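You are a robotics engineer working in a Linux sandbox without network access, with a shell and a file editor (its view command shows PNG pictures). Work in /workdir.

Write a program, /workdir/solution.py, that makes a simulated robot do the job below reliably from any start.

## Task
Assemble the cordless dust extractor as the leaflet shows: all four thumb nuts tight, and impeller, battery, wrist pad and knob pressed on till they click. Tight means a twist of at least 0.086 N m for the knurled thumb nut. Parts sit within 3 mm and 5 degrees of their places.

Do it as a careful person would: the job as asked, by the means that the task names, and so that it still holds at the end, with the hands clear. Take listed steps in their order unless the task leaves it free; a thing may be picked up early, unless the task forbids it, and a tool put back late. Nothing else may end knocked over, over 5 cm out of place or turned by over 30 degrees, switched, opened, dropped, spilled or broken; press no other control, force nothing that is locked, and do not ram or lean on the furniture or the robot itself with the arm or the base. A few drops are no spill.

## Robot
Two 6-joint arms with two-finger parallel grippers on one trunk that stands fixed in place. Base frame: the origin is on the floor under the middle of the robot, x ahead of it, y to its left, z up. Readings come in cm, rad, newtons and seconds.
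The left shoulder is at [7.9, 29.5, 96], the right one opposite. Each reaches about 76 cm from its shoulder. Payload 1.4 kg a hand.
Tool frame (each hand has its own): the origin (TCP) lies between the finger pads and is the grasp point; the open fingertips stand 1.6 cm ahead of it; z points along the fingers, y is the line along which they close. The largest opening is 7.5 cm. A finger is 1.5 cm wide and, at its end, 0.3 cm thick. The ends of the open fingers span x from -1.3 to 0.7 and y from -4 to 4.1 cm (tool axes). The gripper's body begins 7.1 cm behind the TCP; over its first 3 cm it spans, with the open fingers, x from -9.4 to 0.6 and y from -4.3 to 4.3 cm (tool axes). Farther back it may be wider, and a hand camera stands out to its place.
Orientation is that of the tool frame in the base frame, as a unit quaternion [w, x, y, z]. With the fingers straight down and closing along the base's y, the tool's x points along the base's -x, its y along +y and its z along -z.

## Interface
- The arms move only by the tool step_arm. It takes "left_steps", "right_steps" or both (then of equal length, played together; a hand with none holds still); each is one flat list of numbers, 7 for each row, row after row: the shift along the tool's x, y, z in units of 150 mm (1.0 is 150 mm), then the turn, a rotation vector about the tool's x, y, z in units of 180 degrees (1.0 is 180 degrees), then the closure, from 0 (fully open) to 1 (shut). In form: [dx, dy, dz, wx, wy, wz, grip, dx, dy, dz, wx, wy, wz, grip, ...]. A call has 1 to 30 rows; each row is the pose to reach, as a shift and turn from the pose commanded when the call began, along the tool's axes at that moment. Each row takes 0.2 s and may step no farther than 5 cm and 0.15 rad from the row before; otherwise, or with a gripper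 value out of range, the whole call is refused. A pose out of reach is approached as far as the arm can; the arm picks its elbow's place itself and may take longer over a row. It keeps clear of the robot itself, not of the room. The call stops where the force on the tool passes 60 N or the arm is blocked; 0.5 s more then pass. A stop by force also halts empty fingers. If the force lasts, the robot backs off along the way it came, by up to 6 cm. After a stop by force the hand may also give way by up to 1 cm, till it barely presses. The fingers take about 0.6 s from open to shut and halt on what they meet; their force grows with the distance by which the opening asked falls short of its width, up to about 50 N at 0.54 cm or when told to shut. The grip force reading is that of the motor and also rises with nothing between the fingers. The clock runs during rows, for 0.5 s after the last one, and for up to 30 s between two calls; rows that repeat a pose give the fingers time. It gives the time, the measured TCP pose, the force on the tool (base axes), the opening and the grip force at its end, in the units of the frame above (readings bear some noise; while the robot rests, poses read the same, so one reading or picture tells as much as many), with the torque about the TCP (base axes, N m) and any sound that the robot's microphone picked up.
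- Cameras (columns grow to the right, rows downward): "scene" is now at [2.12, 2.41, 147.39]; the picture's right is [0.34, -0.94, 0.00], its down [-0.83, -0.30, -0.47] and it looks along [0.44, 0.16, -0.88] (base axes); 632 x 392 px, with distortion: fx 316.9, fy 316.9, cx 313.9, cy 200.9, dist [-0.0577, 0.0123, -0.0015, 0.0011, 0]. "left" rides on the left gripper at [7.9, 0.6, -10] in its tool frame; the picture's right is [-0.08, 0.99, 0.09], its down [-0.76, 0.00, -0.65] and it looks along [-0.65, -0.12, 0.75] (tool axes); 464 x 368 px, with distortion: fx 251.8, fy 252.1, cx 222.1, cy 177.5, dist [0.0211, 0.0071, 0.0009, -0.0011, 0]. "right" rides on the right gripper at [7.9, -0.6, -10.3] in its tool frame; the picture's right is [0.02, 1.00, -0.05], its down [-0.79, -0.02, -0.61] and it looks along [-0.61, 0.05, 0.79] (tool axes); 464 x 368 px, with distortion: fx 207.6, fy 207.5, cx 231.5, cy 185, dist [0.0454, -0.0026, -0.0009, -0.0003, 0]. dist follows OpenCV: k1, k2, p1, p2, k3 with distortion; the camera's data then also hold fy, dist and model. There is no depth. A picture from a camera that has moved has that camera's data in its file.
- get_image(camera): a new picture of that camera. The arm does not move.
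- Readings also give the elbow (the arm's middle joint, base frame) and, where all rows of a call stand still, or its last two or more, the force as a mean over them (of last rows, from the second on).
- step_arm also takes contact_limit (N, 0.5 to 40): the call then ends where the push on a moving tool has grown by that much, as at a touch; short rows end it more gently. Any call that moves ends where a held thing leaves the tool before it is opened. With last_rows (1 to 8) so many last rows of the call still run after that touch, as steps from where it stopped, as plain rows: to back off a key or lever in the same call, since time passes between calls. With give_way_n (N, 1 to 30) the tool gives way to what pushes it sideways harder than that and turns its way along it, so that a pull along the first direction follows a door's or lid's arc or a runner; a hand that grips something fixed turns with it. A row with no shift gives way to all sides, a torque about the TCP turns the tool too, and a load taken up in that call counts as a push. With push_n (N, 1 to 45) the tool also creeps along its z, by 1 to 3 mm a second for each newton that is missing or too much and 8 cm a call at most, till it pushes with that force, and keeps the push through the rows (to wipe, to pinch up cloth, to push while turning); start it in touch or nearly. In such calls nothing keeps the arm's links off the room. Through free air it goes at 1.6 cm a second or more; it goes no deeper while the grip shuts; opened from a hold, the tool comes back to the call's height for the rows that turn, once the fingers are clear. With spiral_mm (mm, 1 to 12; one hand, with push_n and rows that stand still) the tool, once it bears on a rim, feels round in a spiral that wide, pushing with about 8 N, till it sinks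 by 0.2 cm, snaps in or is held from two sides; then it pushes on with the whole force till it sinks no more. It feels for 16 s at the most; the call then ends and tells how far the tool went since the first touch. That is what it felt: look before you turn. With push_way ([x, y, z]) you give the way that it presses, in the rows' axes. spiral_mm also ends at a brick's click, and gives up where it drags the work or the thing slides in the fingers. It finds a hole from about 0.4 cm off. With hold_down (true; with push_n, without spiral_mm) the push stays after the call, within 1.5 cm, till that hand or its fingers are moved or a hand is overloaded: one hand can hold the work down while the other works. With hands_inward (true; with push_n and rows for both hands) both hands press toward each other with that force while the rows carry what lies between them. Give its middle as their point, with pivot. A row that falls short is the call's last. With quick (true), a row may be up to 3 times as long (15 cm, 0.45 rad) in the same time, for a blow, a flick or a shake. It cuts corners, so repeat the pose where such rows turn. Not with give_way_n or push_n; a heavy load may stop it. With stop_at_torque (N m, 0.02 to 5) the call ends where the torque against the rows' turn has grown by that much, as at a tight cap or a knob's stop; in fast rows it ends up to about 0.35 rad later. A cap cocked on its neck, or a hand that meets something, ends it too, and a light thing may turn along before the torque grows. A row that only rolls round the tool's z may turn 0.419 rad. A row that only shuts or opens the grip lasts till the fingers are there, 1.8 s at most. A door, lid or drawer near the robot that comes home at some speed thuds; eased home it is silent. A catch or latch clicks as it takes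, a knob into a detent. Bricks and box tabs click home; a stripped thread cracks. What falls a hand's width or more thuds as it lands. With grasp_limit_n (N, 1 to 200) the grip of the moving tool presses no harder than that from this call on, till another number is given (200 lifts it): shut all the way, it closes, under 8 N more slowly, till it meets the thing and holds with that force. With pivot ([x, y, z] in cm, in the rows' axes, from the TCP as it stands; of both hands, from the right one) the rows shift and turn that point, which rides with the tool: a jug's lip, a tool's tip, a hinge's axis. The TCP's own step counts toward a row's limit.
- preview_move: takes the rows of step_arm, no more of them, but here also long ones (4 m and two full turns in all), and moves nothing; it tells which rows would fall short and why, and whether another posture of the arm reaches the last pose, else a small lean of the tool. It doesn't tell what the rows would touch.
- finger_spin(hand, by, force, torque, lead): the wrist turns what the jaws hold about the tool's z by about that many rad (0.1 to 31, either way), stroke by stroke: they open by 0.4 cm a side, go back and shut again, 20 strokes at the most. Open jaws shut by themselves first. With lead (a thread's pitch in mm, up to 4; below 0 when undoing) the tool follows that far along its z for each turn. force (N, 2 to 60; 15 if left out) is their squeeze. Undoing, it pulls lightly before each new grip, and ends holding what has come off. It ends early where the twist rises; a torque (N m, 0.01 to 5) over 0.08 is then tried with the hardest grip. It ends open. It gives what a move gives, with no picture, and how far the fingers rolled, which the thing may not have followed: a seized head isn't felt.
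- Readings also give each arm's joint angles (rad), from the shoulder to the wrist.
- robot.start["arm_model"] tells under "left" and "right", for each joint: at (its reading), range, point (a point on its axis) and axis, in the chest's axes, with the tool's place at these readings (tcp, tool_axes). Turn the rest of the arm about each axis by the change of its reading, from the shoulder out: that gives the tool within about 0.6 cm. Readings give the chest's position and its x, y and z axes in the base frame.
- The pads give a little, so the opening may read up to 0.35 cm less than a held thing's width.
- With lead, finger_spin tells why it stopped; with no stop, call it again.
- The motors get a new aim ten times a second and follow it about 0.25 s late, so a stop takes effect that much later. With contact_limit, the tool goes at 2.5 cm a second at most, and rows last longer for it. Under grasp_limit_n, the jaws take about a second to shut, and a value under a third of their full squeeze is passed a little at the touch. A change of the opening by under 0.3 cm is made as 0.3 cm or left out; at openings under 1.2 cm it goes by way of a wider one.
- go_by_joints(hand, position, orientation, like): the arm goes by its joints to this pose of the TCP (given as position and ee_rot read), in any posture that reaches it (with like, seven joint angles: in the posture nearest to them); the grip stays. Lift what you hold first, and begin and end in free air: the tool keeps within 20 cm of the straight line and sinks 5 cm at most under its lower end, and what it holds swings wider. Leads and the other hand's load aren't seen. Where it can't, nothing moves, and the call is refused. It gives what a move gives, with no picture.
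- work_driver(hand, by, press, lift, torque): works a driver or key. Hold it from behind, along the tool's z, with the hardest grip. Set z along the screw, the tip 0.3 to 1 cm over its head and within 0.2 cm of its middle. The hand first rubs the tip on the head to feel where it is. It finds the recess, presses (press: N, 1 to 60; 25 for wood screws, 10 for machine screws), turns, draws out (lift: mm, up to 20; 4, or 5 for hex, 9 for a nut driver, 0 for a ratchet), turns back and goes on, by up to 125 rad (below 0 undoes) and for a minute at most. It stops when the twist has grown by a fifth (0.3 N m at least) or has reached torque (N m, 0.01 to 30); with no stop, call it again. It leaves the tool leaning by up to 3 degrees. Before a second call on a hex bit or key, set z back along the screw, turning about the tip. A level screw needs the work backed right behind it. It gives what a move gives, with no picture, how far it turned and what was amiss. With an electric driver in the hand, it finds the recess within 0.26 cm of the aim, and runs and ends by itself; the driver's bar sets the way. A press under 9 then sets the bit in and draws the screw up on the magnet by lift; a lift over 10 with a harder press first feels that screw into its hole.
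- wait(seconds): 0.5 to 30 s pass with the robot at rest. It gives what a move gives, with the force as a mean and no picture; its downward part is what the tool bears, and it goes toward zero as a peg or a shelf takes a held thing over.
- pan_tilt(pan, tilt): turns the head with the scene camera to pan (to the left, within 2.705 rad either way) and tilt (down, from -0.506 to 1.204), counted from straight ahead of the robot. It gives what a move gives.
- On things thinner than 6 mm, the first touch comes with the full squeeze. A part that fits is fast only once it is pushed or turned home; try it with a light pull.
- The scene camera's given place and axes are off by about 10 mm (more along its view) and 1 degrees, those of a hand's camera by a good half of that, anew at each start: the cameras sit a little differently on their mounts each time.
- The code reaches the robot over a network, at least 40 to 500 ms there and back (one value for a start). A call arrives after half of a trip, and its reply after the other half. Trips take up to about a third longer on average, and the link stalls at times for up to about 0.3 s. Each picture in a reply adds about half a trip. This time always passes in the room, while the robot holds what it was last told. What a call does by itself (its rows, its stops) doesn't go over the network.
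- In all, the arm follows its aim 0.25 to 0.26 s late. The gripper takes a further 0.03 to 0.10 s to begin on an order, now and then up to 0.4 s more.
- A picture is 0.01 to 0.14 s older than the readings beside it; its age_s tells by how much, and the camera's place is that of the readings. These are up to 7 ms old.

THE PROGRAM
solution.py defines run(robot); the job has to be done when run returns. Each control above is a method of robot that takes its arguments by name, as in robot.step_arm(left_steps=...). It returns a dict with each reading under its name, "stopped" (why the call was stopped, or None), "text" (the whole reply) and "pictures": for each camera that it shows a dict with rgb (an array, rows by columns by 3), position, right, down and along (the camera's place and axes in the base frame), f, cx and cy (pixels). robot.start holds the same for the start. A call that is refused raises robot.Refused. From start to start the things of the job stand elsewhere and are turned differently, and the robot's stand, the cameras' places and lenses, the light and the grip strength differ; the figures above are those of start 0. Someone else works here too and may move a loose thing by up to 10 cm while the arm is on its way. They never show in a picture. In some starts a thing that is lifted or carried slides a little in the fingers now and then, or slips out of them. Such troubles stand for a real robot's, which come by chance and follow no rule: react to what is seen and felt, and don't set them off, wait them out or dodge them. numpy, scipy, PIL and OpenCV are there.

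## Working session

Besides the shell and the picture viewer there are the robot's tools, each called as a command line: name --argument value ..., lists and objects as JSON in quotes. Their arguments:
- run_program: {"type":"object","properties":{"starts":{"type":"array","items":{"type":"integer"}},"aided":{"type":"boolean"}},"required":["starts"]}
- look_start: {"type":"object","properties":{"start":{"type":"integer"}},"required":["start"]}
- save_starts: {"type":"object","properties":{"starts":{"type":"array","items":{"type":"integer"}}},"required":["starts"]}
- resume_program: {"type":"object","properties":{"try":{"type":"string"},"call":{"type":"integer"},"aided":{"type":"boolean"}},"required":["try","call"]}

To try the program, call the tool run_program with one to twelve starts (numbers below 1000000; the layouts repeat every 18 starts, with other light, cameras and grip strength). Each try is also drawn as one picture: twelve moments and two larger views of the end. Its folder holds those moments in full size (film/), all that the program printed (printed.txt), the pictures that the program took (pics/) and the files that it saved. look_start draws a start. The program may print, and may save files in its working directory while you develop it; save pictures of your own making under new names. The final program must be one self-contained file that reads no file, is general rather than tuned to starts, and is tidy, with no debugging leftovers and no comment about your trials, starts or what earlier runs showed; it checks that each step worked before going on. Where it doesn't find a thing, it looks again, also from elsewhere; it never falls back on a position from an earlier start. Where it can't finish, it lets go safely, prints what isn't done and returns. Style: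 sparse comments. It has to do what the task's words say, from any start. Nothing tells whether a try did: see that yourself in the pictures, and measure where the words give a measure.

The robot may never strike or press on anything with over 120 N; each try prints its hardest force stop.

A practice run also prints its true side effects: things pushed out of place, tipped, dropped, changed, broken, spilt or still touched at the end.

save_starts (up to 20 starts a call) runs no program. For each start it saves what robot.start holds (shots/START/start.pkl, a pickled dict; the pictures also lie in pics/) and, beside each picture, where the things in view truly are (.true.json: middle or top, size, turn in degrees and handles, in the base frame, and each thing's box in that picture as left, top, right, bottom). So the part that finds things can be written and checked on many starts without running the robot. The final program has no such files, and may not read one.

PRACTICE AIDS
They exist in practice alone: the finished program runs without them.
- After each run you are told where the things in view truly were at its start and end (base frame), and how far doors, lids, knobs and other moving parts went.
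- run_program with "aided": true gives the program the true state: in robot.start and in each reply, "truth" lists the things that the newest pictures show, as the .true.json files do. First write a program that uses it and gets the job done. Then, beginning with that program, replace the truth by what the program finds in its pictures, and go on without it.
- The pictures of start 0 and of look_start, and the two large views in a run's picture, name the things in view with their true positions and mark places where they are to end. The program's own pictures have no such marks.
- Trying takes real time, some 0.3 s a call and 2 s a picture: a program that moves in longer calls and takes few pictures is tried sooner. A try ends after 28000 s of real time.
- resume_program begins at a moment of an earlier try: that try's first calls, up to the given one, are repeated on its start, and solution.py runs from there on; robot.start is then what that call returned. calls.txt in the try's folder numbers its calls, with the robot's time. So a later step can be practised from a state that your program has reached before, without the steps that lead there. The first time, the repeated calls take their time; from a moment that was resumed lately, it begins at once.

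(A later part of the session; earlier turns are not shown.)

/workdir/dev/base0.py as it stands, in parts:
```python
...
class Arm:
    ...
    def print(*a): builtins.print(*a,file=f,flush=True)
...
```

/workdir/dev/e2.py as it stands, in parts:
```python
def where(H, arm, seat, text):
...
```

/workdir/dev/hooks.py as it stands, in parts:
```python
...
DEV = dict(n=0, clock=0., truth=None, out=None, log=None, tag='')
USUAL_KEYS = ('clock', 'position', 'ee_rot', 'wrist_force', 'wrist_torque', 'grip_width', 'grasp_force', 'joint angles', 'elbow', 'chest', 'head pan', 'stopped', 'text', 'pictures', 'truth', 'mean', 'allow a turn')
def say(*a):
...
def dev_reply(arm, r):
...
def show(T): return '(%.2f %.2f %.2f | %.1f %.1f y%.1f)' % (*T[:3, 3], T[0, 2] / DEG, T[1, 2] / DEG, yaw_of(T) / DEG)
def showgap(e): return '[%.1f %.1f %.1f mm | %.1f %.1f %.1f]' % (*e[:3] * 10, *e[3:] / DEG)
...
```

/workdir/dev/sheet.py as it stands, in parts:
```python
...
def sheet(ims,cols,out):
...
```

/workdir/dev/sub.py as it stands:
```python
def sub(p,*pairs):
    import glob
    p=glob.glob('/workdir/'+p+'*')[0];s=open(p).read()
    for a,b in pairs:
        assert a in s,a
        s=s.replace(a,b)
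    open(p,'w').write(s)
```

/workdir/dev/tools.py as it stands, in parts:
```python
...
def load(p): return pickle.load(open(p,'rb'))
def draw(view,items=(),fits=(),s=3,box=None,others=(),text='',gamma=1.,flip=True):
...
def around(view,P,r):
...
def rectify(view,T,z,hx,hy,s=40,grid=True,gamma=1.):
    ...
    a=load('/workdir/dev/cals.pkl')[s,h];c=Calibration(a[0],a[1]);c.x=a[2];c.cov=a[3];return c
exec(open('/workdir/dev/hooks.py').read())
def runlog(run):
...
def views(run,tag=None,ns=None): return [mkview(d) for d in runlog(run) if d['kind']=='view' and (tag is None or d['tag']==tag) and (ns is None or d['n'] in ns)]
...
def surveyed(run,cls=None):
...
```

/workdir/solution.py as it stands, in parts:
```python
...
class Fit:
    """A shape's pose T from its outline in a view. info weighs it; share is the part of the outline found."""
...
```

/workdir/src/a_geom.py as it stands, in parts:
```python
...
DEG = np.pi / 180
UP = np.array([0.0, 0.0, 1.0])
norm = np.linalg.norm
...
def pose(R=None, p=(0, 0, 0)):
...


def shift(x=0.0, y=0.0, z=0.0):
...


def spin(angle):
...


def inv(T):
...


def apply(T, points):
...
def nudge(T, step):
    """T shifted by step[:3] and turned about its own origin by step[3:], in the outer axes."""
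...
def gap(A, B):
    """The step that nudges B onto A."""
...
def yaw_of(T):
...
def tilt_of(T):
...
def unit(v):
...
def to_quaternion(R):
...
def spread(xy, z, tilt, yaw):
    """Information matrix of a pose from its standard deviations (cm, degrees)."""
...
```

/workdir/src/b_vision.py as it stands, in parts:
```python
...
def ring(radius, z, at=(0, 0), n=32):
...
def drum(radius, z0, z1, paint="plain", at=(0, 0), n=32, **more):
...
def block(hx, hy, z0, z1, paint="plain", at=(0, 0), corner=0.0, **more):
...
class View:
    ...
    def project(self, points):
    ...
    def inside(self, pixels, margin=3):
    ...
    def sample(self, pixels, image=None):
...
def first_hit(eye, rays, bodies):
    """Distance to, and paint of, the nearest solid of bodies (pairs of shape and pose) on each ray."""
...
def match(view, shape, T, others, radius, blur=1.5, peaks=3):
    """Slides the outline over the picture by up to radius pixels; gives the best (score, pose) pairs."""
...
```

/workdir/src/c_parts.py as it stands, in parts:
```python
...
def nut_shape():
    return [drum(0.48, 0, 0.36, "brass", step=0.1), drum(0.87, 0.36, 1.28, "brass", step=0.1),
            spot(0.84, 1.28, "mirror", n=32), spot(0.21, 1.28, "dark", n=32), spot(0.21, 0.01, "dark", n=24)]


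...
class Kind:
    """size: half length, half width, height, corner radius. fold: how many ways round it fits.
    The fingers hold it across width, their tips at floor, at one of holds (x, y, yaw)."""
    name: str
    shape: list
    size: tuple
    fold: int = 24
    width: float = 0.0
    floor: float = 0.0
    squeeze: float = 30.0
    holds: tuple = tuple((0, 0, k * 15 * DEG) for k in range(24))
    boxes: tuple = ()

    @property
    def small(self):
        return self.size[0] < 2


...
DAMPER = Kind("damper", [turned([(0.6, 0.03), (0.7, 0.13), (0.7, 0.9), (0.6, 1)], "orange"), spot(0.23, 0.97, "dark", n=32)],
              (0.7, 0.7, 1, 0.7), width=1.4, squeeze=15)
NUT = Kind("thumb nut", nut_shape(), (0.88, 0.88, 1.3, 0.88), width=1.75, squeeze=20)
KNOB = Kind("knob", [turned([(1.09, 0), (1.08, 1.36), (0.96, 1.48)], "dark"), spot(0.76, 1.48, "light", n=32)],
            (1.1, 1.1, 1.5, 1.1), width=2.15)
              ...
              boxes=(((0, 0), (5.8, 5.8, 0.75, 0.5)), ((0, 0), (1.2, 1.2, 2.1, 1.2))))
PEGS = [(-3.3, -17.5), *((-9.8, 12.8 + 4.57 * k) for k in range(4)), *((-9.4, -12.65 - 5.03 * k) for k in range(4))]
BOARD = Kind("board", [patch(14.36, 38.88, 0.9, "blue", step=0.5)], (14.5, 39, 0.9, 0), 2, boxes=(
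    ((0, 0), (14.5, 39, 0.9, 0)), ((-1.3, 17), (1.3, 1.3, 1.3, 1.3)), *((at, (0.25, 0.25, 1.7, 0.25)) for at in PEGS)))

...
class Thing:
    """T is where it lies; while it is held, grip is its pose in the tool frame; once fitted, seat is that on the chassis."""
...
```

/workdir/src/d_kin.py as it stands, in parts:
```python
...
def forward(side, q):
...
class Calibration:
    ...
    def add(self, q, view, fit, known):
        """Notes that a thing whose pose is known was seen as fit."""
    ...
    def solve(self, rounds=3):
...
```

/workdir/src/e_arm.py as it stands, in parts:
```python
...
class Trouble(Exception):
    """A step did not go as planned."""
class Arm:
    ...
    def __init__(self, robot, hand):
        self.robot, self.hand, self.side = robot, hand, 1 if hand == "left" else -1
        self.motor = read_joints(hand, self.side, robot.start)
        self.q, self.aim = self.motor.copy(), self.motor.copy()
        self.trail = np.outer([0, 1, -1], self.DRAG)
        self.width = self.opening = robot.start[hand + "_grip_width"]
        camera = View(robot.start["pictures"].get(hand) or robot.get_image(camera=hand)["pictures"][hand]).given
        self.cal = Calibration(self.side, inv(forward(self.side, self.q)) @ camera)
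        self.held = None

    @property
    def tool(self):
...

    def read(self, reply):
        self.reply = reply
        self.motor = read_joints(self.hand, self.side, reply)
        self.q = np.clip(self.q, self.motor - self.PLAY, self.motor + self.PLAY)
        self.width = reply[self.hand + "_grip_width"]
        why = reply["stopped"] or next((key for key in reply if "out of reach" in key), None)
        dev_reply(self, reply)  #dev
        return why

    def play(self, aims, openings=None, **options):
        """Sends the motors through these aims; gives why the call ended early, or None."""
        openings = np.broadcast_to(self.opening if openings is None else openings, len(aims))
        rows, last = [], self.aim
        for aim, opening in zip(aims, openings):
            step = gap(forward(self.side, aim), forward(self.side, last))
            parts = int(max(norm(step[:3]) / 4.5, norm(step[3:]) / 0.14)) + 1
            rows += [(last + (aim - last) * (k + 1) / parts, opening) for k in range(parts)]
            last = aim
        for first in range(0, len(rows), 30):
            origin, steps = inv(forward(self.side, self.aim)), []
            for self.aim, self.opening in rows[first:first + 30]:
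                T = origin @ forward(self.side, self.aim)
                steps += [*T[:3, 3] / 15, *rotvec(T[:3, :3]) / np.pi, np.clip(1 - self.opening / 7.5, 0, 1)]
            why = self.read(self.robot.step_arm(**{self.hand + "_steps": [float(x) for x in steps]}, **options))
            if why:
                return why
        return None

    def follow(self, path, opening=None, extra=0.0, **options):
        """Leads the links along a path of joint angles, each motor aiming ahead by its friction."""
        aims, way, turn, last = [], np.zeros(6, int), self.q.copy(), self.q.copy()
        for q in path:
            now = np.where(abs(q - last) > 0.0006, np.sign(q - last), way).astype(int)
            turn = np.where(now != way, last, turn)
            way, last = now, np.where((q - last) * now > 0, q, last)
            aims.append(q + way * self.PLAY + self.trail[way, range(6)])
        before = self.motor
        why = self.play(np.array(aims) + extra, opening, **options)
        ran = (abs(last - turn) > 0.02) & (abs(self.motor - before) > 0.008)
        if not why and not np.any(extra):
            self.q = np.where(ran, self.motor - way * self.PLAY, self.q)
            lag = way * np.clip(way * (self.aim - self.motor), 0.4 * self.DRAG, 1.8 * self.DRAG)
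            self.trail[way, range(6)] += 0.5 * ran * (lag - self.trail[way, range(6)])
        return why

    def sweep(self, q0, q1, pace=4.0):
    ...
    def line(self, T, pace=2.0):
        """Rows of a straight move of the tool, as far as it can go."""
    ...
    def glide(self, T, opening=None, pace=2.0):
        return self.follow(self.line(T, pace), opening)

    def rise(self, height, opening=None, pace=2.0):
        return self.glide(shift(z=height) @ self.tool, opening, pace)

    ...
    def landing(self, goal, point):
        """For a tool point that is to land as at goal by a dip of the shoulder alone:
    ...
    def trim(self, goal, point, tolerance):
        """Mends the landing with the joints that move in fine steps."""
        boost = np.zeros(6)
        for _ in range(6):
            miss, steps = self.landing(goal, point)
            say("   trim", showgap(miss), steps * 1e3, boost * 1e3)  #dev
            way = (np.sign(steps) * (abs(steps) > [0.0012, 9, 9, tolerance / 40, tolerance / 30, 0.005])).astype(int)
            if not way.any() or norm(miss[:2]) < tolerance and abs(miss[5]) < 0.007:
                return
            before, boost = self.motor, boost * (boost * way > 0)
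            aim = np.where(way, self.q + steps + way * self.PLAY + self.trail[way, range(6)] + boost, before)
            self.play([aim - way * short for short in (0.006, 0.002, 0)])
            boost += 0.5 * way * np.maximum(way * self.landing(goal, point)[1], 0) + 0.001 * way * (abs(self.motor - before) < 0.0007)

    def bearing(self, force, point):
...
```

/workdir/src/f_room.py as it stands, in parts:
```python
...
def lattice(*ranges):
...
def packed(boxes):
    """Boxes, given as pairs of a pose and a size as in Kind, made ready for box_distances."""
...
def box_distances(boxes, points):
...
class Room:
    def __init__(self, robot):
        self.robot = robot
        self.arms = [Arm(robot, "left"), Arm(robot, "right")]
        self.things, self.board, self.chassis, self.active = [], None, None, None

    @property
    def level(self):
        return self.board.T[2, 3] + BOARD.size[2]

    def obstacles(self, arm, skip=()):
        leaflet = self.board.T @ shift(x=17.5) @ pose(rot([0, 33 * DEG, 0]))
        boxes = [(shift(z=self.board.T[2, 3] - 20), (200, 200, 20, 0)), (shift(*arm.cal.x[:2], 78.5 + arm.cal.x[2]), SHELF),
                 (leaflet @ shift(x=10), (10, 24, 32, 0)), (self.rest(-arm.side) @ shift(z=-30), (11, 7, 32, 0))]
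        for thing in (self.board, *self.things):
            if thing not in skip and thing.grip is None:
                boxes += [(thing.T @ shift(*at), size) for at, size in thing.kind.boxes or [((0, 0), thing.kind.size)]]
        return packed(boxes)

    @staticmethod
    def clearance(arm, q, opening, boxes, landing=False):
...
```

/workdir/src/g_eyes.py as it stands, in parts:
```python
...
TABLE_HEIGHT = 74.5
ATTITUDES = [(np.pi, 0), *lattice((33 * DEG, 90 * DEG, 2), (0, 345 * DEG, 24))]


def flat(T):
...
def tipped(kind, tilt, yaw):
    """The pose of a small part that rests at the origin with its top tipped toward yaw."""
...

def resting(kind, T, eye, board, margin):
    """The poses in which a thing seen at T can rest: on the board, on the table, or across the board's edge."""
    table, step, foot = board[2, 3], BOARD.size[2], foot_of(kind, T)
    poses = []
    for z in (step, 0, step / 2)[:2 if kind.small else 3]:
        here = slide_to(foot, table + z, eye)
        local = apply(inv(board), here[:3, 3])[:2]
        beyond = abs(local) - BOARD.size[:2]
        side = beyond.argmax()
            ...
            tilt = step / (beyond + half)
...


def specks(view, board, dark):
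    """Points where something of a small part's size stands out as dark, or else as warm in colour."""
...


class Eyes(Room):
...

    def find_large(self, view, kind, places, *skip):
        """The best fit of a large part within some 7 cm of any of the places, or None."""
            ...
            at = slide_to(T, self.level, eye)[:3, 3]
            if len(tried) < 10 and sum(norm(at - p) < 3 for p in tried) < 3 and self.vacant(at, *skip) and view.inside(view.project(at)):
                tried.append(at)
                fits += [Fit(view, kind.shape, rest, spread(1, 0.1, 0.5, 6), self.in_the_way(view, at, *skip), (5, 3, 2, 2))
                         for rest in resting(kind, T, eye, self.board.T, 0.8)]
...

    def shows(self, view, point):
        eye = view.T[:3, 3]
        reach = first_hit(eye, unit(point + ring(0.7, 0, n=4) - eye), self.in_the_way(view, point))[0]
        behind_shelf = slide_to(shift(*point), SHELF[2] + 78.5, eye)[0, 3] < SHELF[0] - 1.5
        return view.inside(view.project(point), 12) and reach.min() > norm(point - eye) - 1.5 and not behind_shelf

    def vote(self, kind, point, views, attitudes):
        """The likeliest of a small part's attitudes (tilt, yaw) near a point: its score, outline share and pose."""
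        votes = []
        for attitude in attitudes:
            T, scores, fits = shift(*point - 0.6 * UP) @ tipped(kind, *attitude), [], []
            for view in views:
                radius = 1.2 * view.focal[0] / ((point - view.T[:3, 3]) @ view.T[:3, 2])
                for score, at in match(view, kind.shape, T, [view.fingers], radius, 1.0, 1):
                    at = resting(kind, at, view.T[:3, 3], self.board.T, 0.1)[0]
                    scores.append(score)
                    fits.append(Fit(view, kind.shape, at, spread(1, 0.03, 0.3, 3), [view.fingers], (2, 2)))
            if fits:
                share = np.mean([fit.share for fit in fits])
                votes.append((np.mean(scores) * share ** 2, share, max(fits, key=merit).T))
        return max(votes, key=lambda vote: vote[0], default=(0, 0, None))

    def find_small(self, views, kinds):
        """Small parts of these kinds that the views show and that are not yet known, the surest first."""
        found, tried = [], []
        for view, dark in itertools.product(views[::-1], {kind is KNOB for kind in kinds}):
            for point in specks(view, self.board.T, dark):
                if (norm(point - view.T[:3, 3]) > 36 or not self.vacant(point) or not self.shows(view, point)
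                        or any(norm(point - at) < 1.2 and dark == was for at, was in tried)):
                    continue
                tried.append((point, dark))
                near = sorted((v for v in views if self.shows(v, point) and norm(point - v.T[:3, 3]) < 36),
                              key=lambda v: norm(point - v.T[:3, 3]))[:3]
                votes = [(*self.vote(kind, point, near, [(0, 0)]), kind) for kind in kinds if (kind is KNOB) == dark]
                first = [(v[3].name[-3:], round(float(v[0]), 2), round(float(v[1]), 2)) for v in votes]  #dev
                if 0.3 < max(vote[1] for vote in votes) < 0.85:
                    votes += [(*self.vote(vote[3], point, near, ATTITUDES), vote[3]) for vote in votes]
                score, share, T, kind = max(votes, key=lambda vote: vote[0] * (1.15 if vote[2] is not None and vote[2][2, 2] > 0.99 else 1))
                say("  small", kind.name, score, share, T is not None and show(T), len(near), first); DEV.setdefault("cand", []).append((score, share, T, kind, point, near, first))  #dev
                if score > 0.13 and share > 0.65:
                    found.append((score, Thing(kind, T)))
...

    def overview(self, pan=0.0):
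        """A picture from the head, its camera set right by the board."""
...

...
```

```bash
cd /workdir && cat > /tmp/t2.py <<'E'
exec(open('/workdir/dev/tools.py').read())
ims=[]
for r in ['017_start0','017_start19','017_start20','016_start21','017_start22','016_start23','017_start24','016_start25','017_start8','016_start28','017_start12','017_start31','017_start32','016_start33','017_start34']:
    try:
        v=[v for v in views(r,ns=[0])][0]; B=load(f'/workdir/runs/{r}/cp_cal.pkl')['board']
    except Exception as e: print(r,e); continue
    im=rectify(v,B@shift(x=-10)@spin(-np.pi/2),0.9,62,32,s=4,grid=False)
    cv2.putText(im,f'{r} {B[0,3]:.0f} {B[1,3]:.0f} y{yaw_of(B)/DEG:.0f}',(3,14),0,.5,(0,255,255),1,cv2.LINE_AA); ims.append(im)
sheet(ims,3,'/workdir/v/a.png')
E
python3 /tmp/t2.py
```

```text
016_start21 [Errno 2] No such file or directory: '/workdir/runs/016_start21/cp_cal.pkl'
016_start23 [Errno 2] No such file or directory: '/workdir/runs/016_start23/cp_cal.pkl'
016_start25 [Errno 2] No such file or directory: '/workdir/runs/016_start25/cp_cal.pkl'
016_start28 [Errno 2] No such file or directory: '/workdir/runs/016_start28/cp_cal.pkl'
016_start33 [Errno 2] No such file or directory: '/workdir/runs/016_start33/cp_cal.pkl'
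```

View /workdir/v/a.png

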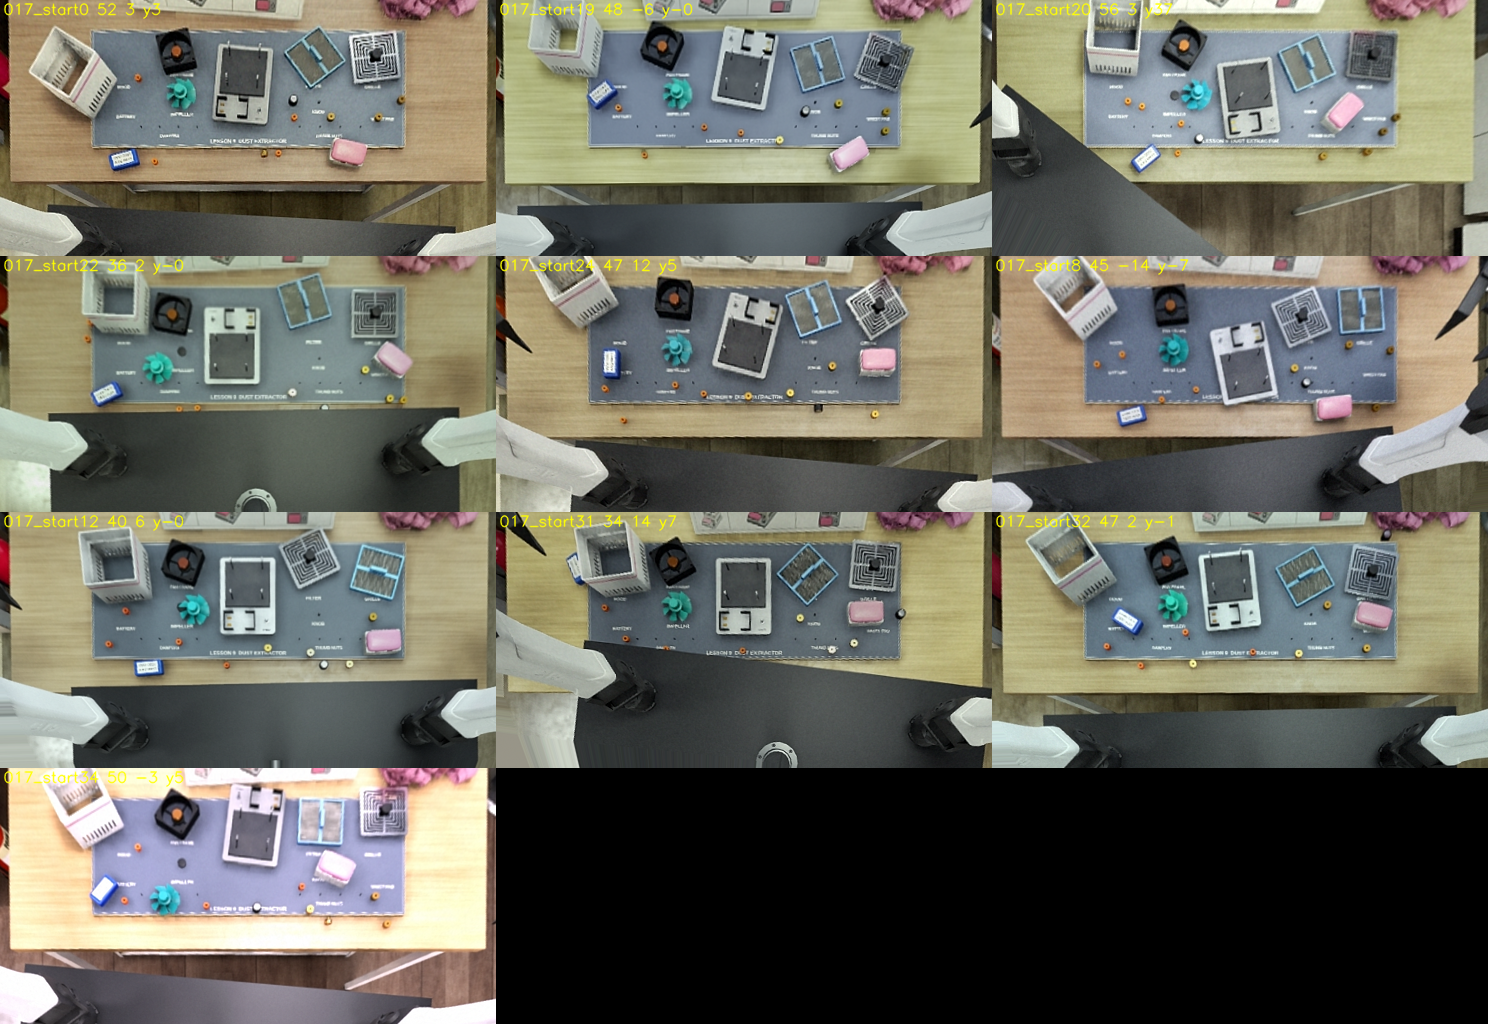

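```bash
cd /workdir && grep -n -A22 "PICK filter" runs/015_start6/out.txt | grep -v trim | cut -c1-170 | head -14; grep -n -A28 "PICK filter" runs/015_start9/out.txt | grep -v trim| cut -c1-170 | head -14; grep -E "PICK|DIP|IN |WIGGLE|END|!!" runs/015_start6/out.txt | cut -c1-150
```

```text
154: 128.7 PICK filter right (55.20 -5.70 75.70 | 0.0 0.0 y115.0) pitch 30.0
155- 128.7 travel left (25.91 47.94 97.65 | 4.7 3.2 y34.4) short 0.0 ends 17.13 13.03
156- 132.1   !! left None {'stops so far': '1, the hardest at 60 N'}
157- 132.1 travel right (54.68 -5.94 81.09 | 26.0 12.1 y25.0) short 0.0 ends 12.25 2.78
158- 137.8   !! right None {'stops so far': '1, the hardest at 60 N'}
159- 137.8   loose 26 filter (np.float64(0.91), 323, '[-0.9 -1.6 -1.2 mm | -0.4 0.3 0.3]')
160- 137.8   line_up [6.8 -0.5 0.0 mm | 1.0 -2.1 0.0] height 2.96
161- 139.8   !! right None {'stops so far': '1, the hardest at 60 N'}
163- 141.2   !! right None {'stops so far': '1, the hardest at 60 N'}
165- 142.5   !! right None {'stops so far': '1, the hardest at 60 N'}
167- 144.1   !! right None {'stops so far': '1, the hardest at 60 N'}
169- 145.4   !! right None {'stops so far': '1, the hardest at 60 N'}
171- 146.8   !! right None {'stops so far': '1, the hardest at 60 N'}
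173- 146.8   loose 27 filter (np.float64(0.91), 308, '[1.1 -0.1 0.6 mm | 0.3 -0.2 -0.1]')
279: 312.1 PICK filter right (43.30 -15.20 75.10 | 0.0 0.0 y-143.0) pitch 5.0
280- 312.1 travel left (25.91 47.94 97.65 | 4.7 3.2 y34.4) short 0.0 ends 4.94 13.12
281- 316.6 travel right (43.24 -15.12 80.45 | 3.0 -4.0 y-53.0) short 0.0 ends 12.39 2.8
282- 320.9   loose 69 filter (np.float64(0.95), 314, '[-0.1 -0.2 1.8 mm | -0.1 0.1 0.8]')
283- 320.9   line_up [10.9 3.4 0.0 mm | 1.0 -3.4 0.8] height 2.35
285- 322.9   loose 70 filter (np.float64(0.93), 301, '[0.8 0.2 0.2 mm | 0.1 -0.2 -0.1]')
286- 322.9   line_up [0.5 0.7 0.0 mm | 0.1 -0.0 -0.3] height 0.74
287- 325.0   dipped [0.4 -0.4 1.2 mm | -0.0 -0.2 0.2]
288- 327.1   gripped 0.69 42.4 [0.0 0.0 0.0 mm | 0.0 0.0 0.0]
289- 328.7   held 71 filter 0.95 274 [-0.0 0.1 -0.0 mm | -0.1 -0.0 -0.1]
290- 328.7 travel right (42.34 0.69 89.11 | 5.1 -0.2 y-1.7) short 0.71 ends 1.88 1.4
291- 336.2   held 72 filter 0.94 271 [0.0 0.0 0.0 mm | -0.2 0.0 -0.1]
292- 336.2   chassis 72 0.0 0 [0.0 0.0 -0.5 mm | 0.0 0.0 -0.0]
293- 336.2 Traceback (most recent call last):
  46.8 PICK battery left (37.50 42.30 75.70 | 0.0 0.0 y-176.0) pitch 15.0
  77.7 DIP [1.3 0.3 10.2 mm | -0.3 -0.1 -0.1] ('(-2.06 -6.15 2.30 | 0.0 0.0 y0.0)', 1) [-9.5, 3.4, 1.7] w 3.66
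  79.8 IN [1.0 0.3 9.0 mm | 0.0 0.3 0.4] ('(-2.06 -6.15 2.20 | 0.0 0.0 y0.0)', 1) [0.3, -1.3, 6.4] w 3.66
  85.0   !! left None {'heard': 'snap'}
  88.8   !! left stopped in row 3 (left hand): the force on the tool passed its limit at 60 N (the readings are from after the stop); the commanded po
  91.0   !! left None {'stops so far': '1, the hardest at 60 N'}
  92.7   !! left None {'stops so far': '1, the hardest at 60 N'}
  94.9   !! left None {'stops so far': '1, the hardest at 60 N'}
  94.9 END ('(-2.06 -6.15 2.00 | 0.0 0.0 y0.0)', 5)
  94.9 PICK wrist pad right (43.30 -22.10 75.70 | 0.0 0.0 y97.0) pitch 30.0
 101.3   !! left None {'stops so far': '1, the hardest at 60 N'}
 106.3   !! right None {'stops so far': '1, the hardest at 60 N'}
 106.3 PICK hood left (54.10 50.40 74.80 | 0.0 0.0 y124.0) pitch 10.0
 112.3   !! right None {'stops so far': '1, the hardest at 60 N'}
 115.5   !! left None {'stops so far': '1, the hardest at 60 N'}
 119.7   !! left None {'stops so far': '1, the hardest at 60 N'}
 121.3   !! left None {'stops so far': '1, the hardest at 60 N'}
 122.8   !! left None {'stops so far': '1, the hardest at 60 N'}
 124.2   !! left None {'stops so far': '1, the hardest at 60 N'}
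 125.8   !! left None {'stops so far': '1, the hardest at 60 N'}
 127.1   !! left None {'stops so far': '1, the hardest at 60 N'}
 128.7   !! left None {'stops so far': '1, the hardest at 60 N'}
 128.7 PICK filter right (55.20 -5.70 75.70 | 0.0 0.0 y115.0) pitch 30.0
 132.1   !! left None {'stops so far': '1, the hardest at 60 N'}
 137.8   !! right None {'stops so far': '1, the hardest at 60 N'}
 139.8   !! right None {'stops so far': '1, the hardest at 60 N'}
 141.2   !! right None {'stops so far': '1, the hardest at 60 N'}
 142.5   !! right None {'stops so far': '1, the hardest at 60 N'}
 144.1   !! right None {'stops so far': '1, the hardest at 60 N'}
 145.4   !! right None {'stops so far': '1, the hardest at 60 N'}
 146.8   !! right None {'stops so far': '1, the hardest at 60 N'}
 148.8   !! right None {'stops so far': '1, the hardest at 60 N'}
 151.0   !! right None {'stops so far': '1, the hardest at 60 N'}
 152.6   !! right None {'stops so far': '1, the hardest at 60 N'}
 156.7   !! right stopped in row 11 (right hand): the held thing left the tool; the commanded pose is now the measured one {'stops so far': '1, the ha
```

```bash
cd /workdir && grep -v "stops so far': '1, the hardest at 60 N'}$" runs/015_start6/out.txt | tail -22 | grep -v trim | cut -c1-170 | head -12; grep "left the tool" runs/015_start6/out.txt; dev/film 015_start6 '[28,29,30]' size=500 2>&1 | tail -1; cat > /tmp/t3.py <<'E'
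exec(open('/workdir/dev/tools.py').read())
print([v.n for v in views('015_start6')][-3:])
E
python3 /tmp/t3.py
```

```text
 152.6   held 28 filter 0.87 269 [0.2 -0.3 -0.3 mm | 0.7 0.2 -0.5]
 152.6 travel right (44.04 10.06 89.91 | 28.2 -4.7 y-8.5) short 0.0 ends 0.23 5.25
 156.7   held 29 filter 0.17 51 [0.2 0.2 0.2 mm | -0.8 0.4 -2.4]
 156.7 Traceback (most recent call last):
  File "solution.py", line 1209, in run
    try: put(H, of(H, kind)[0], seat, entry, rise, force)
         ~~~^^^^^^^^^^^^^^^^^^^^^^^^^^^^^^^^^^^^^^^^^^^^^
  File "solution.py", line 1186, in put
    seat, goal = H.offer(arm, seat, entry, rise); P = thing.grip[:3, 3]
                 ~~~~~~~^^^^^^^^^^^^^^^^^^^^^^^^
  File "solution.py", line 1074, in offer
    return seat, self.line_up(arm, sight, thing.grip[:3, 3], tolerance)
 156.7   !! right stopped in row 11 (right hand): the held thing left the tool; the commanded pose is now the measured one {'stops so far': '1, the hardest at 60 N'}
IndexError: list index out of range
[27, 28, 29]
```

View /workdir/runs/015_start6/film.png

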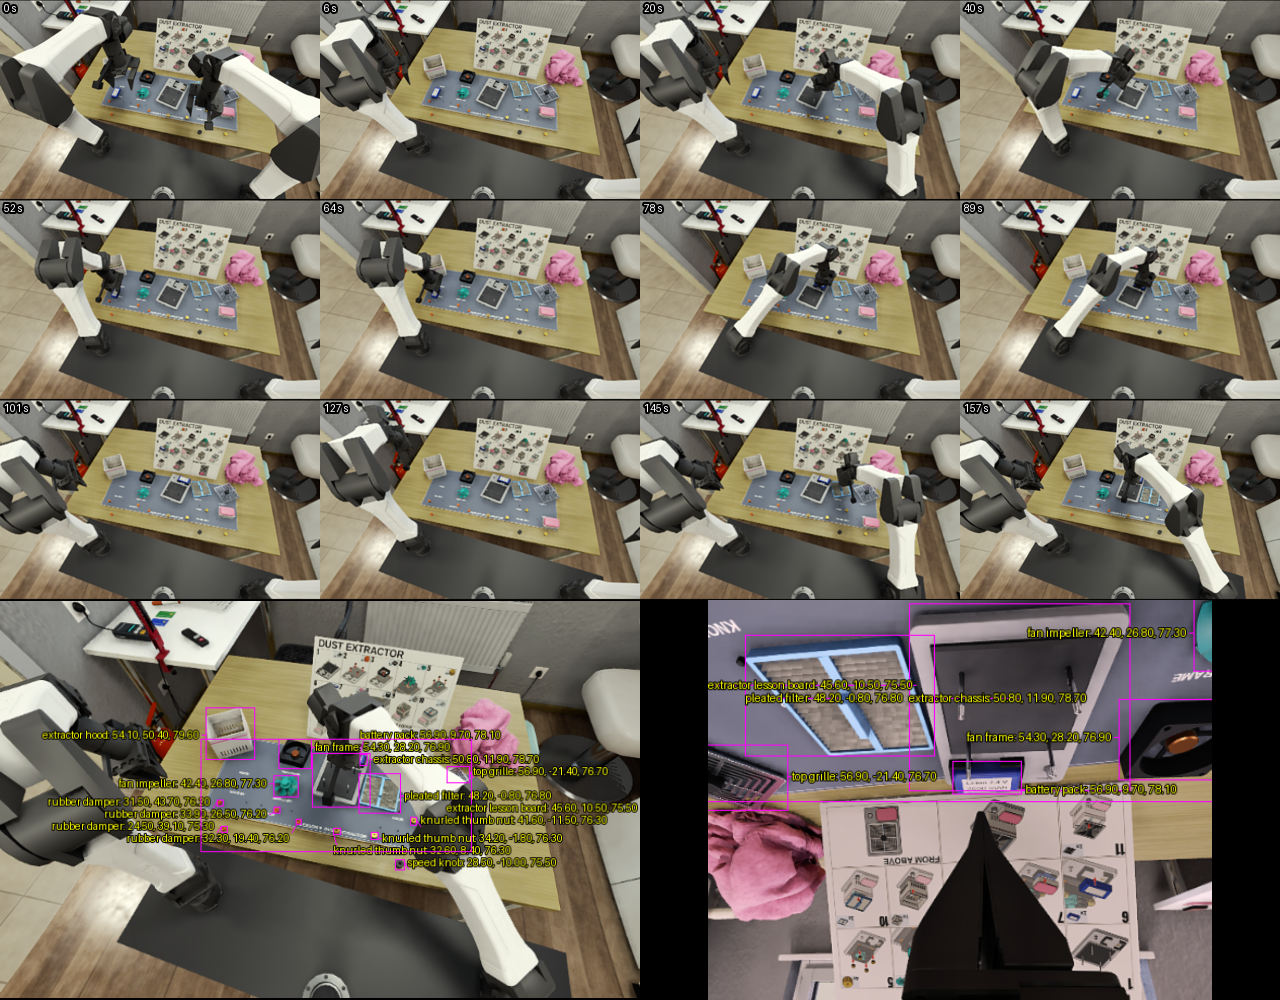

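```bash
cd /workdir && cat > /tmp/ed.py <<'E'
exec(open('/workdir/dev/sub.py').read())
sub('src/e_',
('''        self.held = None

''','''        self.held, self.heard, self.adrift = None, "", False

'''),
('''        self.trail = np.outer([0, 1, -1], self.DRAG)
''','''        self.trail = np.outer([0, 1, -1], self.DRAG)
        self.stick = self.trail.copy()
'''),
('''    def read(self, reply):
        self.reply = reply
''','''    @property
    def clicked(self):
        return max(self.heard.rfind("snap"), self.heard.rfind("click")) > self.heard.rfind("pop")

    def read(self, reply):
        self.reply = reply  #dev
'''),
('''        why = reply["stopped"] or next((key for key in reply if "out of reach" in key), None)
        dev_reply(self, reply)  #dev
        return why
''','''        self.twist = reply[self.hand + "_wrist_torque"][2]
        self.heard += str(reply.get("heard", ""))
        why = reply["stopped"] or next((key for key in reply if "out of reach" in key), None)
        dev_reply(self, reply)  #dev
        if why:
            self.aim, self.adrift = self.motor.copy(), True
            raise Trouble(why)

    def resync(self):
        """After a stop, gives the robot an outright pose again for later rows to count from."""
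        T = forward(self.side, self.motor)
        with contextlib.suppress(self.robot.Refused):
            reply = self.robot.go_by_joints(hand=self.hand, position=T[:3, 3].tolist(), orientation=to_quaternion(T[:3, :3]),
                                            like=np.insert(self.motor, 2, 0).tolist())
            self.aim, self.adrift = self.motor.copy(), False
            self.read(reply)
'''),
('''        """Sends the motors through these aims; gives why the call ended early, or None."""
        openings = np.broadcast_to(self.opening if openings is None else openings, len(aims))
        rows, last = [], self.aim
        for aim, opening in zip(aims, openings):
''','''        """Sends the motors through these aims."""
        self.opening = self.opening if opening is None else opening
        rows, last = [], self.aim
        for aim in aims:
'''),
('def play(self, aims, openings=None,','def play(self, aims, opening=None,'),
('rows += [(last + (aim - last) * (k + 1) / parts, opening) for k in range(parts)]','rows += [last + (aim - last) * (k + 1) / parts for k in range(parts)]'),
('for self.aim, self.opening in rows','for self.aim in rows'),
('''            why = self.read(self.robot.step_arm(**{self.hand + "_steps": [float(x) for x in steps]}, **options))
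            if why:
                return why
        return None
''','''            self.read(self.robot.step_arm(**{self.hand + "_steps": [float(x) for x in steps]}, **options))

    def ease(self, aim):
        """Nears an aim ever more slowly, so that the motors do not overshoot it."""
        self.play([aim + (self.aim - aim) * left for left in (0.5, 0.25, 0.11, 0.04, 0)])
'''),
('def follow(self, path, opening=None, extra=0.0, **options):','def follow(self, path, opening=None, extra=0.0):'),
('        why = self.play(np.array(aims) + extra, opening, **options)','        self.play(np.array(aims) + extra, opening)'),
('if not why and not np.any(extra):','if not np.any(extra):'),
('''(lag - self.trail[way, range(6)])
        return why
''','''(lag - self.trail[way, range(6)])
'''),
('        return self.follow(self.line(T, pace), opening)','        self.follow(self.line(T, pace), opening)'),
('        return self.glide(shift(z=height)','        self.glide(shift(z=height)'),
('''        boost = np.zeros(6)
''',''),
('steps * 1e3, boost * 1e3)','steps * 1e3)'),
('''            before, boost = self.motor, boost * (boost * way > 0)
            aim = np.where(way, self.q + steps + way * self.PLAY + self.trail[way, range(6)] + boost, before)
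            self.play([aim - way * short for short in (0.006, 0.002, 0)])
            boost += 0.5 * way * np.maximum(way * self.landing(goal, point)[1], 0) + 0.001 * way * (abs(self.motor - before) < 0.0007)
''','''            wanted = np.where(way, self.q + steps + way * self.PLAY, self.motor)
            self.ease(wanted + self.stick[way, range(6)])
            lead = way * (self.stick[way, range(6)] + 0.6 * (wanted - self.motor))
            self.stick[way, range(6)] = way * np.clip(lead, 0.4 * self.DRAG, 1.8 * self.DRAG)
'''))
sub('dev/hooks.py',("'allow a turn')","'allow a turn', 'stops so far')"))
sub('src/c_',('drum(0.87, 0.36, 1.28, "brass", step=0.1),','drum(0.87, 0.36, 1.28, "brass", keep=lambda x, y, z: z < 1.25, step=0.1),'))
E
python3 /tmp/ed.py; ls /tmp/*.py; grep -l find_small /tmp/*.py
```

```text
/tmp/a.py
/tmp/e.py
/tmp/ed.py
/tmp/k.py
/tmp/t.py
/tmp/t1.py
/tmp/t2.py
/tmp/t3.py
/tmp/a.py
/tmp/e.py
```

```bash
cd /workdir && cat > /tmp/ed.py <<'E'
exec(open('/workdir/dev/sub.py').read())
s=open('/workdir/src/g_eyes.py').read()
a=s.index('def specks'); b=s.index('    def find_large')
s=s[:a]+'''def specks(view, board, mix, dark):
    """Points where something of a small part's size stands out in a mix of R, G and B."""
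    grid = apply(board, lattice((-25, 17, 169), (-55, 55, 441), (1.2, 1.2, 1))).reshape(169, 441, 3)
    pixels = view.project(grid)
    level = cv2.GaussianBlur(np.log(np.maximum(view.sample(pixels), 0) + 15) @ np.float32(mix), (0, 0), 0.8)
    for operation, size in ((cv2.MORPH_CLOSE, 7 if dark else 5), (cv2.MORPH_TOPHAT, 15), (cv2.MORPH_OPEN, 5 if sum(mix) else 3)):
        level = cv2.morphologyEx(level, operation, cv2.getStructuringElement(cv2.MORPH_ELLIPSE, (size, size)))
    level = cv2.GaussianBlur(level, (0, 0), 1.5)
    peaks = (level == cv2.dilate(level, np.ones((7, 7)))) & (level > 0.15) & view.inside(pixels, 10)
    return zip(level[peaks], grid[peaks])


class Eyes(Room):
    def in_the_way(self, view, near, *skip):
        return [view.fingers, SHELF_BODY] + [t.body for t in self.things if t not in skip and norm(t.T[:3, 3] - near) < 20]

    def loose(self, kind):
        return [thing for thing in self.things if thing.kind is kind and thing.seat is None]

    def vacant(self, point):
        """Whether a part that is not yet known could lie at this point."""
        x, y, _ = apply(inv(self.board.T), point)
        taken = [(flat(t.T) @ shift(z=-15), (*t.kind.size[:2], 30, t.kind.size[3])) for t in self.things]
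        return -24 < x < 16.5 and abs(y) < 55 and not (taken and box_distances(packed(taken), point[None]).min() < 0.5)

'''+s[b:]
a=s.index('    def shows'); b=s.index('    def overview')
s=s[:a]+'''    def shows(self, view, point):
        eye = view.T[:3, 3]
        reach = first_hit(eye, unit(point + ring(0.6, 0, n=4) - eye), self.in_the_way(view, point))[0]
        return view.inside(view.project(point), 12) and reach.min() > norm(point - eye) - 1.5

    def leads(self, view, kinds):
        """Points of a view that may be unknown small parts, the plainest first, each with the kinds it may be."""
        found = [(strength, point, [kind for kind in kinds if kind in suits])
                 for mix, suits in SPECKS if set(kinds) & set(suits)
                 for strength, point in specks(view, self.board.T, mix, KNOB in suits)]
        return [(point, may_be) for _, point, may_be in sorted(found, key=lambda lead: -lead[0])
                if self.vacant(point) and self.shows(view, point)
                and (KNOB not in may_be or norm(apply(inv(self.board.T), point)[:2] - REST_DISC) > 1.5)]

    def vote(self, kind, point, views, attitudes):
        """The likeliest of a small part's attitudes (tilt, yaw) near a point: its score, outline share and pose."""
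        votes = [(0, 0, None)]
        for attitude in attitudes:
            T, scores, fits = shift(*point - 0.6 * UP) @ tipped(kind, *attitude), [], []
            for view in views:
                radius = 1.2 * view.focal[0] / ((point - view.T[:3, 3]) @ view.T[:3, 2])
                for score, at in match(view, kind.shape, T, [view.fingers], radius, 1.0, 1):
                    at = resting(kind, at, view.T[:3, 3], self.board.T, 0.1)[0]
                    scores.append(score)
                    fits.append(Fit(view, kind.shape, at, spread(1, 0.03, 0.3, 3), [view.fingers], (2, 2)))
            if fits:
                share = np.mean([fit.share for fit in fits])
                votes.append((np.mean(scores) * share ** 2 * (0.87 if attitude[0] else 1), share, max(fits, key=merit).T))
        return max(votes, key=lambda vote: vote[0])

    def identify(self, kinds, point, views):
        """The likeliest small part at a point, by the nearest views: its score, outline share, pose and kind."""
        near = sorted((v for v in views if self.shows(v, point) and norm(point - v.T[:3, 3]) < SHARP_RANGE),
                      key=lambda v: norm(point - v.T[:3, 3]))[:3]
        votes = [(*self.vote(kind, point, near, [(0, 0), (np.pi, 0)][:1 if kind is DAMPER else 2]), kind) for kind in kinds]
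        if 0.3 < max(vote[1] for vote in votes) < 0.85:
            votes += [(*self.vote(kind, point, near, TIPPED[24 * (kind is not NUT):]), kind) for kind in kinds]
        return max(votes, key=lambda vote: vote[0])

    def find_small(self, views, kinds):
        """Adds the small parts of these kinds that the views show and that are not yet known."""
        found, tried = [], []
        for view in views[::-1]:
            for point, may_be in self.leads(view, kinds):
                may_be = [kind for kind in may_be if not any(kind is was and norm(point - at) < 1.2 for at, was in tried)]
                if may_be and norm(point - view.T[:3, 3]) < SHARP_RANGE:
                    tried += [(point, kind) for kind in may_be]
                    found.append(self.identify(may_be, point, views))
        for score, share, T, kind in sorted(found, key=lambda vote: -vote[0]):
            spare = sum(thing.kind is kind for thing in self.things) >= kind.count
            if score > 0.1: say("  small", kind.name, score, share, show(T), self.vacant(middle_of(kind, T))); DEV.setdefault("cand", []).append((score, share, T, kind, self.vacant(middle_of(kind, T))))  #dev
            if score > (0.4 if spare else 0.2) and share > 0.68 and self.vacant(middle_of(kind, T)):
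                self.things.append(Thing(kind, T))

'''+s[b:]
s=s.replace('''ATTITUDES = [(np.pi, 0), *lattice((33 * DEG, 90 * DEG, 2), (0, 345 * DEG, 24))]
''','''SHARP_RANGE = 36
SHELF_BODY = [block(15, 58, 79, 85.4, step=50)], np.eye(4)
TIPPED = lattice((33 * DEG, 90 * DEG, 2), (0, 345 * DEG, 24))
SPECKS = (((1, 0, -1), (DAMPER, NUT)), ((0.25, 0.25, 0), (NUT,)), ((-0.17, -0.17, -0.17), (KNOB,)))
''')
s=s.replace('''def resting(''','''def middle_of(kind, T):
    return apply(T, [0, 0, kind.size[2] / 2])


def resting(''')
s=s.replace('def find_large(self, view, kind, places, *skip):','def find_large(self, view, kind, places):').replace('self.vacant(at, *skip)','self.vacant(at)').replace('self.in_the_way(view, at, *skip)','self.in_the_way(view, at)')
s=s.rstrip('\n')+'''

    def learn_board(self, views):
        """Sets the board right by those of its edges that the hands' pictures show."""
        prior, noise = spread(0.7, 0.02, 0.05, 0.7), np.linalg.inv(spread(0.2, 0.2, 0.4, 0.4))
        H, g = prior.copy(), np.zeros(6)
        for view in views:
            fit = Fit(view, BOARD.shape, self.board.T, prior, [view.fingers, SHELF_BODY, *(t.body for t in self.things)])
            if fit.share > 0.5:
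                weight = np.linalg.inv(np.linalg.inv(fit.info + prior / 100) + noise)
                H, g = H + weight, g + weight @ gap(fit.T, self.board.T)
        say("board", showgap(np.linalg.solve(H, g)))  #dev
        self.board.T = nudge(self.board.T, np.linalg.solve(H, g) * [1, 1, 0, 0, 0, 1])

'''
open('/workdir/src/g_eyes.py','w').write(s)
sub('src/c_',('''    boxes: tuple = ()
''','''    boxes: tuple = ()
    count: int = 1
'''),('width=1.4, squeeze=15)','width=1.4, squeeze=15, count=4)'),('width=1.75, squeeze=20)','width=1.75, squeeze=20, count=4)'),
('((-1.3, 17), (1.3','(REST_DISC, (1.3'),('PEGS = [','REST_DISC = (-1.3, 17)\nPEGS = ['))
E
python3 /tmp/ed.py; cat > dev/ev_small.py <<'E'
exec(open('/workdir/dev/tools.py').read())
_say=say
def say(*a):
    if a[0]=='board': _say(*a)
for run in sys.argv[1:]:
    H,V,tr=surveyed(run); DEV['cand']=[]; t0=time.time()
    hv=[v for v in V if v.hand!='scene']
    H.learn_board(hv); H.find_small(hv,[DAMPER,NUT,KNOB])
    tr=[t for t in tr if t[0].small]; used=set(); out=[]
    for sc,sh,T,k,vac in DEV['cand']:
        if not vac: continue
        c=middle_of(k,T); d=[norm((t[1]-c)[:2]) for t in tr]; i=int(np.argmin(d))
        acc=any(t.T is T for t in H.things)
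        if d[i]<1.5: used.add(i); out.append('%s%s %.2f/%.2f'%('' if tr[i][0] is k else 'WRONG ',k.name[-3:],sc,sh)+(' dz%.1f'%(c-tr[i][1])[2] if abs((c-tr[i][1])[2])>.35 else '')+(' tilt%d/%d'%(tilt_of(T)/DEG,tr[i][2]) if tilt_of(T)>.2 or tr[i][2]>10 else '')+('' if acc else ' REJ'))
        else: out.append('false %s %.2f/%.2f'%(k.name[-3:],sc,sh)+(' ACC %s'%apply(inv(H.board.T),c)[:2].round(0) if acc else ''))
    print(run,'%.0fs'%(time.time()-t0),'; '.join(out),'MISSED',[(t[0].name,apply(inv(H.board.T),t[1])[:2].round(0)) for i,t in enumerate(tr) if i not in used])
E
(python3 dev/ev_small.py 017_start{0,19,20,22,24} > /tmp/o1 2>&1 &  python3 dev/ev_small.py 017_start{8,12,31,32,34} > /tmp/o2 2>&1; wait); cat /tmp/o1 /tmp/o2
```

```text
board [-0.7 0.5 0.0 mm | 0.0 0.0 -0.1]
017_start0 25s per 0.69/0.98; false nob 0.68/1.00 ACC [ -3. -11.]; per 0.68/1.00; per 0.66/1.00; nut 0.62/0.99; nut 0.60/0.99; per 0.60/0.97; nut 0.59/0.98; nut 0.20/0.86 tilt90/90; false nut 0.12/0.59; false nut 0.12/0.61 MISSED []
board [0.2 1.4 0.0 mm | 0.0 0.0 -0.1]
017_start19 27s false nob 0.70/1.00 ACC [ -6. -15.]; per 0.67/1.00; per 0.66/1.00; nut 0.64/0.97; nut 0.59/0.95; per 0.58/0.91; per 0.50/0.86; nut 0.47/0.89; nut 0.41/0.84; false nut 0.11/0.56 MISSED []
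board [0.7 -1.7 0.0 mm | -0.0 0.0 0.3]
017_start20 13s per 0.73/1.00; per 0.67/1.00; false nob 0.62/0.96 ACC [-13.  11.]; per 0.59/0.92; per 0.57/0.89; nut 0.48/0.94; nut 0.46/0.92; nut 0.40/0.90; nut 0.38/0.89; false nob 0.22/0.75; false nut 0.10/0.61 MISSED []
board [-0.6 1.2 -0.0 mm | 0.0 0.0 0.1]
017_start22 15s nob 0.69/0.99; nut 0.61/0.96; per 0.61/0.96; per 0.59/0.94; nut 0.58/0.93; nut 0.22/0.66 REJ; nut 0.20/0.62 REJ; WRONG nob 0.18/0.67 dz0.6 tilt89/0 REJ MISSED [('damper', array([ 5., 39.]))]
board [-0.9 0.0 0.0 mm | 0.0 0.0 0.1]
017_start24 18s per 0.67/0.99; per 0.65/1.00; per 0.64/0.96; per 0.62/0.95; nut 0.61/0.99; nut 0.60/1.00; nut 0.50/0.93; nut 0.47/0.89; false nob 0.28/0.82 ACC [-16. -18.] MISSED []
board [-1.0 0.5 0.0 mm | 0.0 0.0 0.1]
017_start8 15s nut 0.64/0.99; nut 0.63/1.00; false nob 0.60/1.00 ACC [-10. -16.]; per 0.58/0.99; per 0.57/0.97; nut 0.57/0.99; per 0.56/0.97; per 0.54/0.92; nut 0.54/0.96; false nut 0.14/0.62 MISSED []
board [-0.6 0.2 0.0 mm | -0.0 0.0 -0.1]
017_start12 18s per 0.75/1.00; per 0.74/1.00; per 0.71/1.00; per 0.70/0.99; nut 0.51/0.97; nut 0.47/0.92; false nob 0.47/0.89 ACC [-16. -19.]; nut 0.37/0.84; nut 0.29/0.77 MISSED []
board [-1.0 0.9 0.0 mm | -0.0 0.0 -0.2]
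017_start31 28s per 0.72/1.00; nob 0.70/1.00; per 0.69/1.00; nut 0.69/0.99; per 0.63/0.97; per 0.62/0.95; nut 0.44/0.87; nut 0.37/0.82; nut 0.25/0.87 tilt90/90 MISSED []
board [-0.3 -0.0 0.0 mm | -0.0 0.0 -0.0]
017_start32 21s per 0.71/1.00; per 0.69/0.99; per 0.69/0.98; per 0.60/0.93; nut 0.57/0.97; nut 0.53/0.97; nut 0.48/0.85; nut 0.39/0.91 tilt32/30 MISSED []
board [0.5 0.1 0.0 mm | 0.0 0.0 -0.1]
017_start34 16s nut 0.71/1.00; per 0.71/1.00; per 0.69/1.00; per 0.69/1.00; per 0.66/0.96; false nob 0.60/1.00 ACC [-13.  -2.]; nut 0.53/0.95; nut 0.43/0.88; nut 0.26/0.91 tilt89/90 MISSED []
```

```bash
cd /workdir && python3 - <<'E'
s=open('/workdir/src/g_eyes.py').read()
s=s[:s.index('    def learn_board')].rstrip('\n')+'\n\n'
open('/workdir/src/g_eyes.py','w').write(s)
E
sed -i 's/H.learn_board(hv); //' dev/ev_small.py; cat > /tmp/t3.py <<'E'
exec(open('/workdir/dev/tools.py').read())
def say(*a): pass
ims=[]
for run,lim in (('017_start22',.3),('017_start12',.3),('017_start24',.3)):
    H,V,tr=surveyed(run); DEV['cand']=[]
    hv=[v for v in V if v.hand!='scene']; n0=len(H.things)
    H.find_small(hv,[DAMPER,NUT,KNOB]); H.things=H.things[:n0]
    for sc,sh,T,k,vac in DEV['cand']:
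        if vac and sc<lim:
            p=middle_of(k,T); near=sorted((v for v in hv if H.shows(v,p)),key=lambda v:norm(p-v.T[:3,3]))[:3]
            for v in (near*3)[:3]:
                f=Fit(v,k.shape,T,spread(1,.03,.3,3),[v.fingers],(3,2))
                ims.append(draw(v,fits=[f],s=5,box=around(v,p,22),text='%d %s %.2f d%.0f'%(v.n,k.name[-3:],f.share,norm(p-v.T[:3,3]))))
sheet(ims,6,'/workdir/v/a.png')
E
python3 /tmp/t3.py
```

```text
(no output)
```

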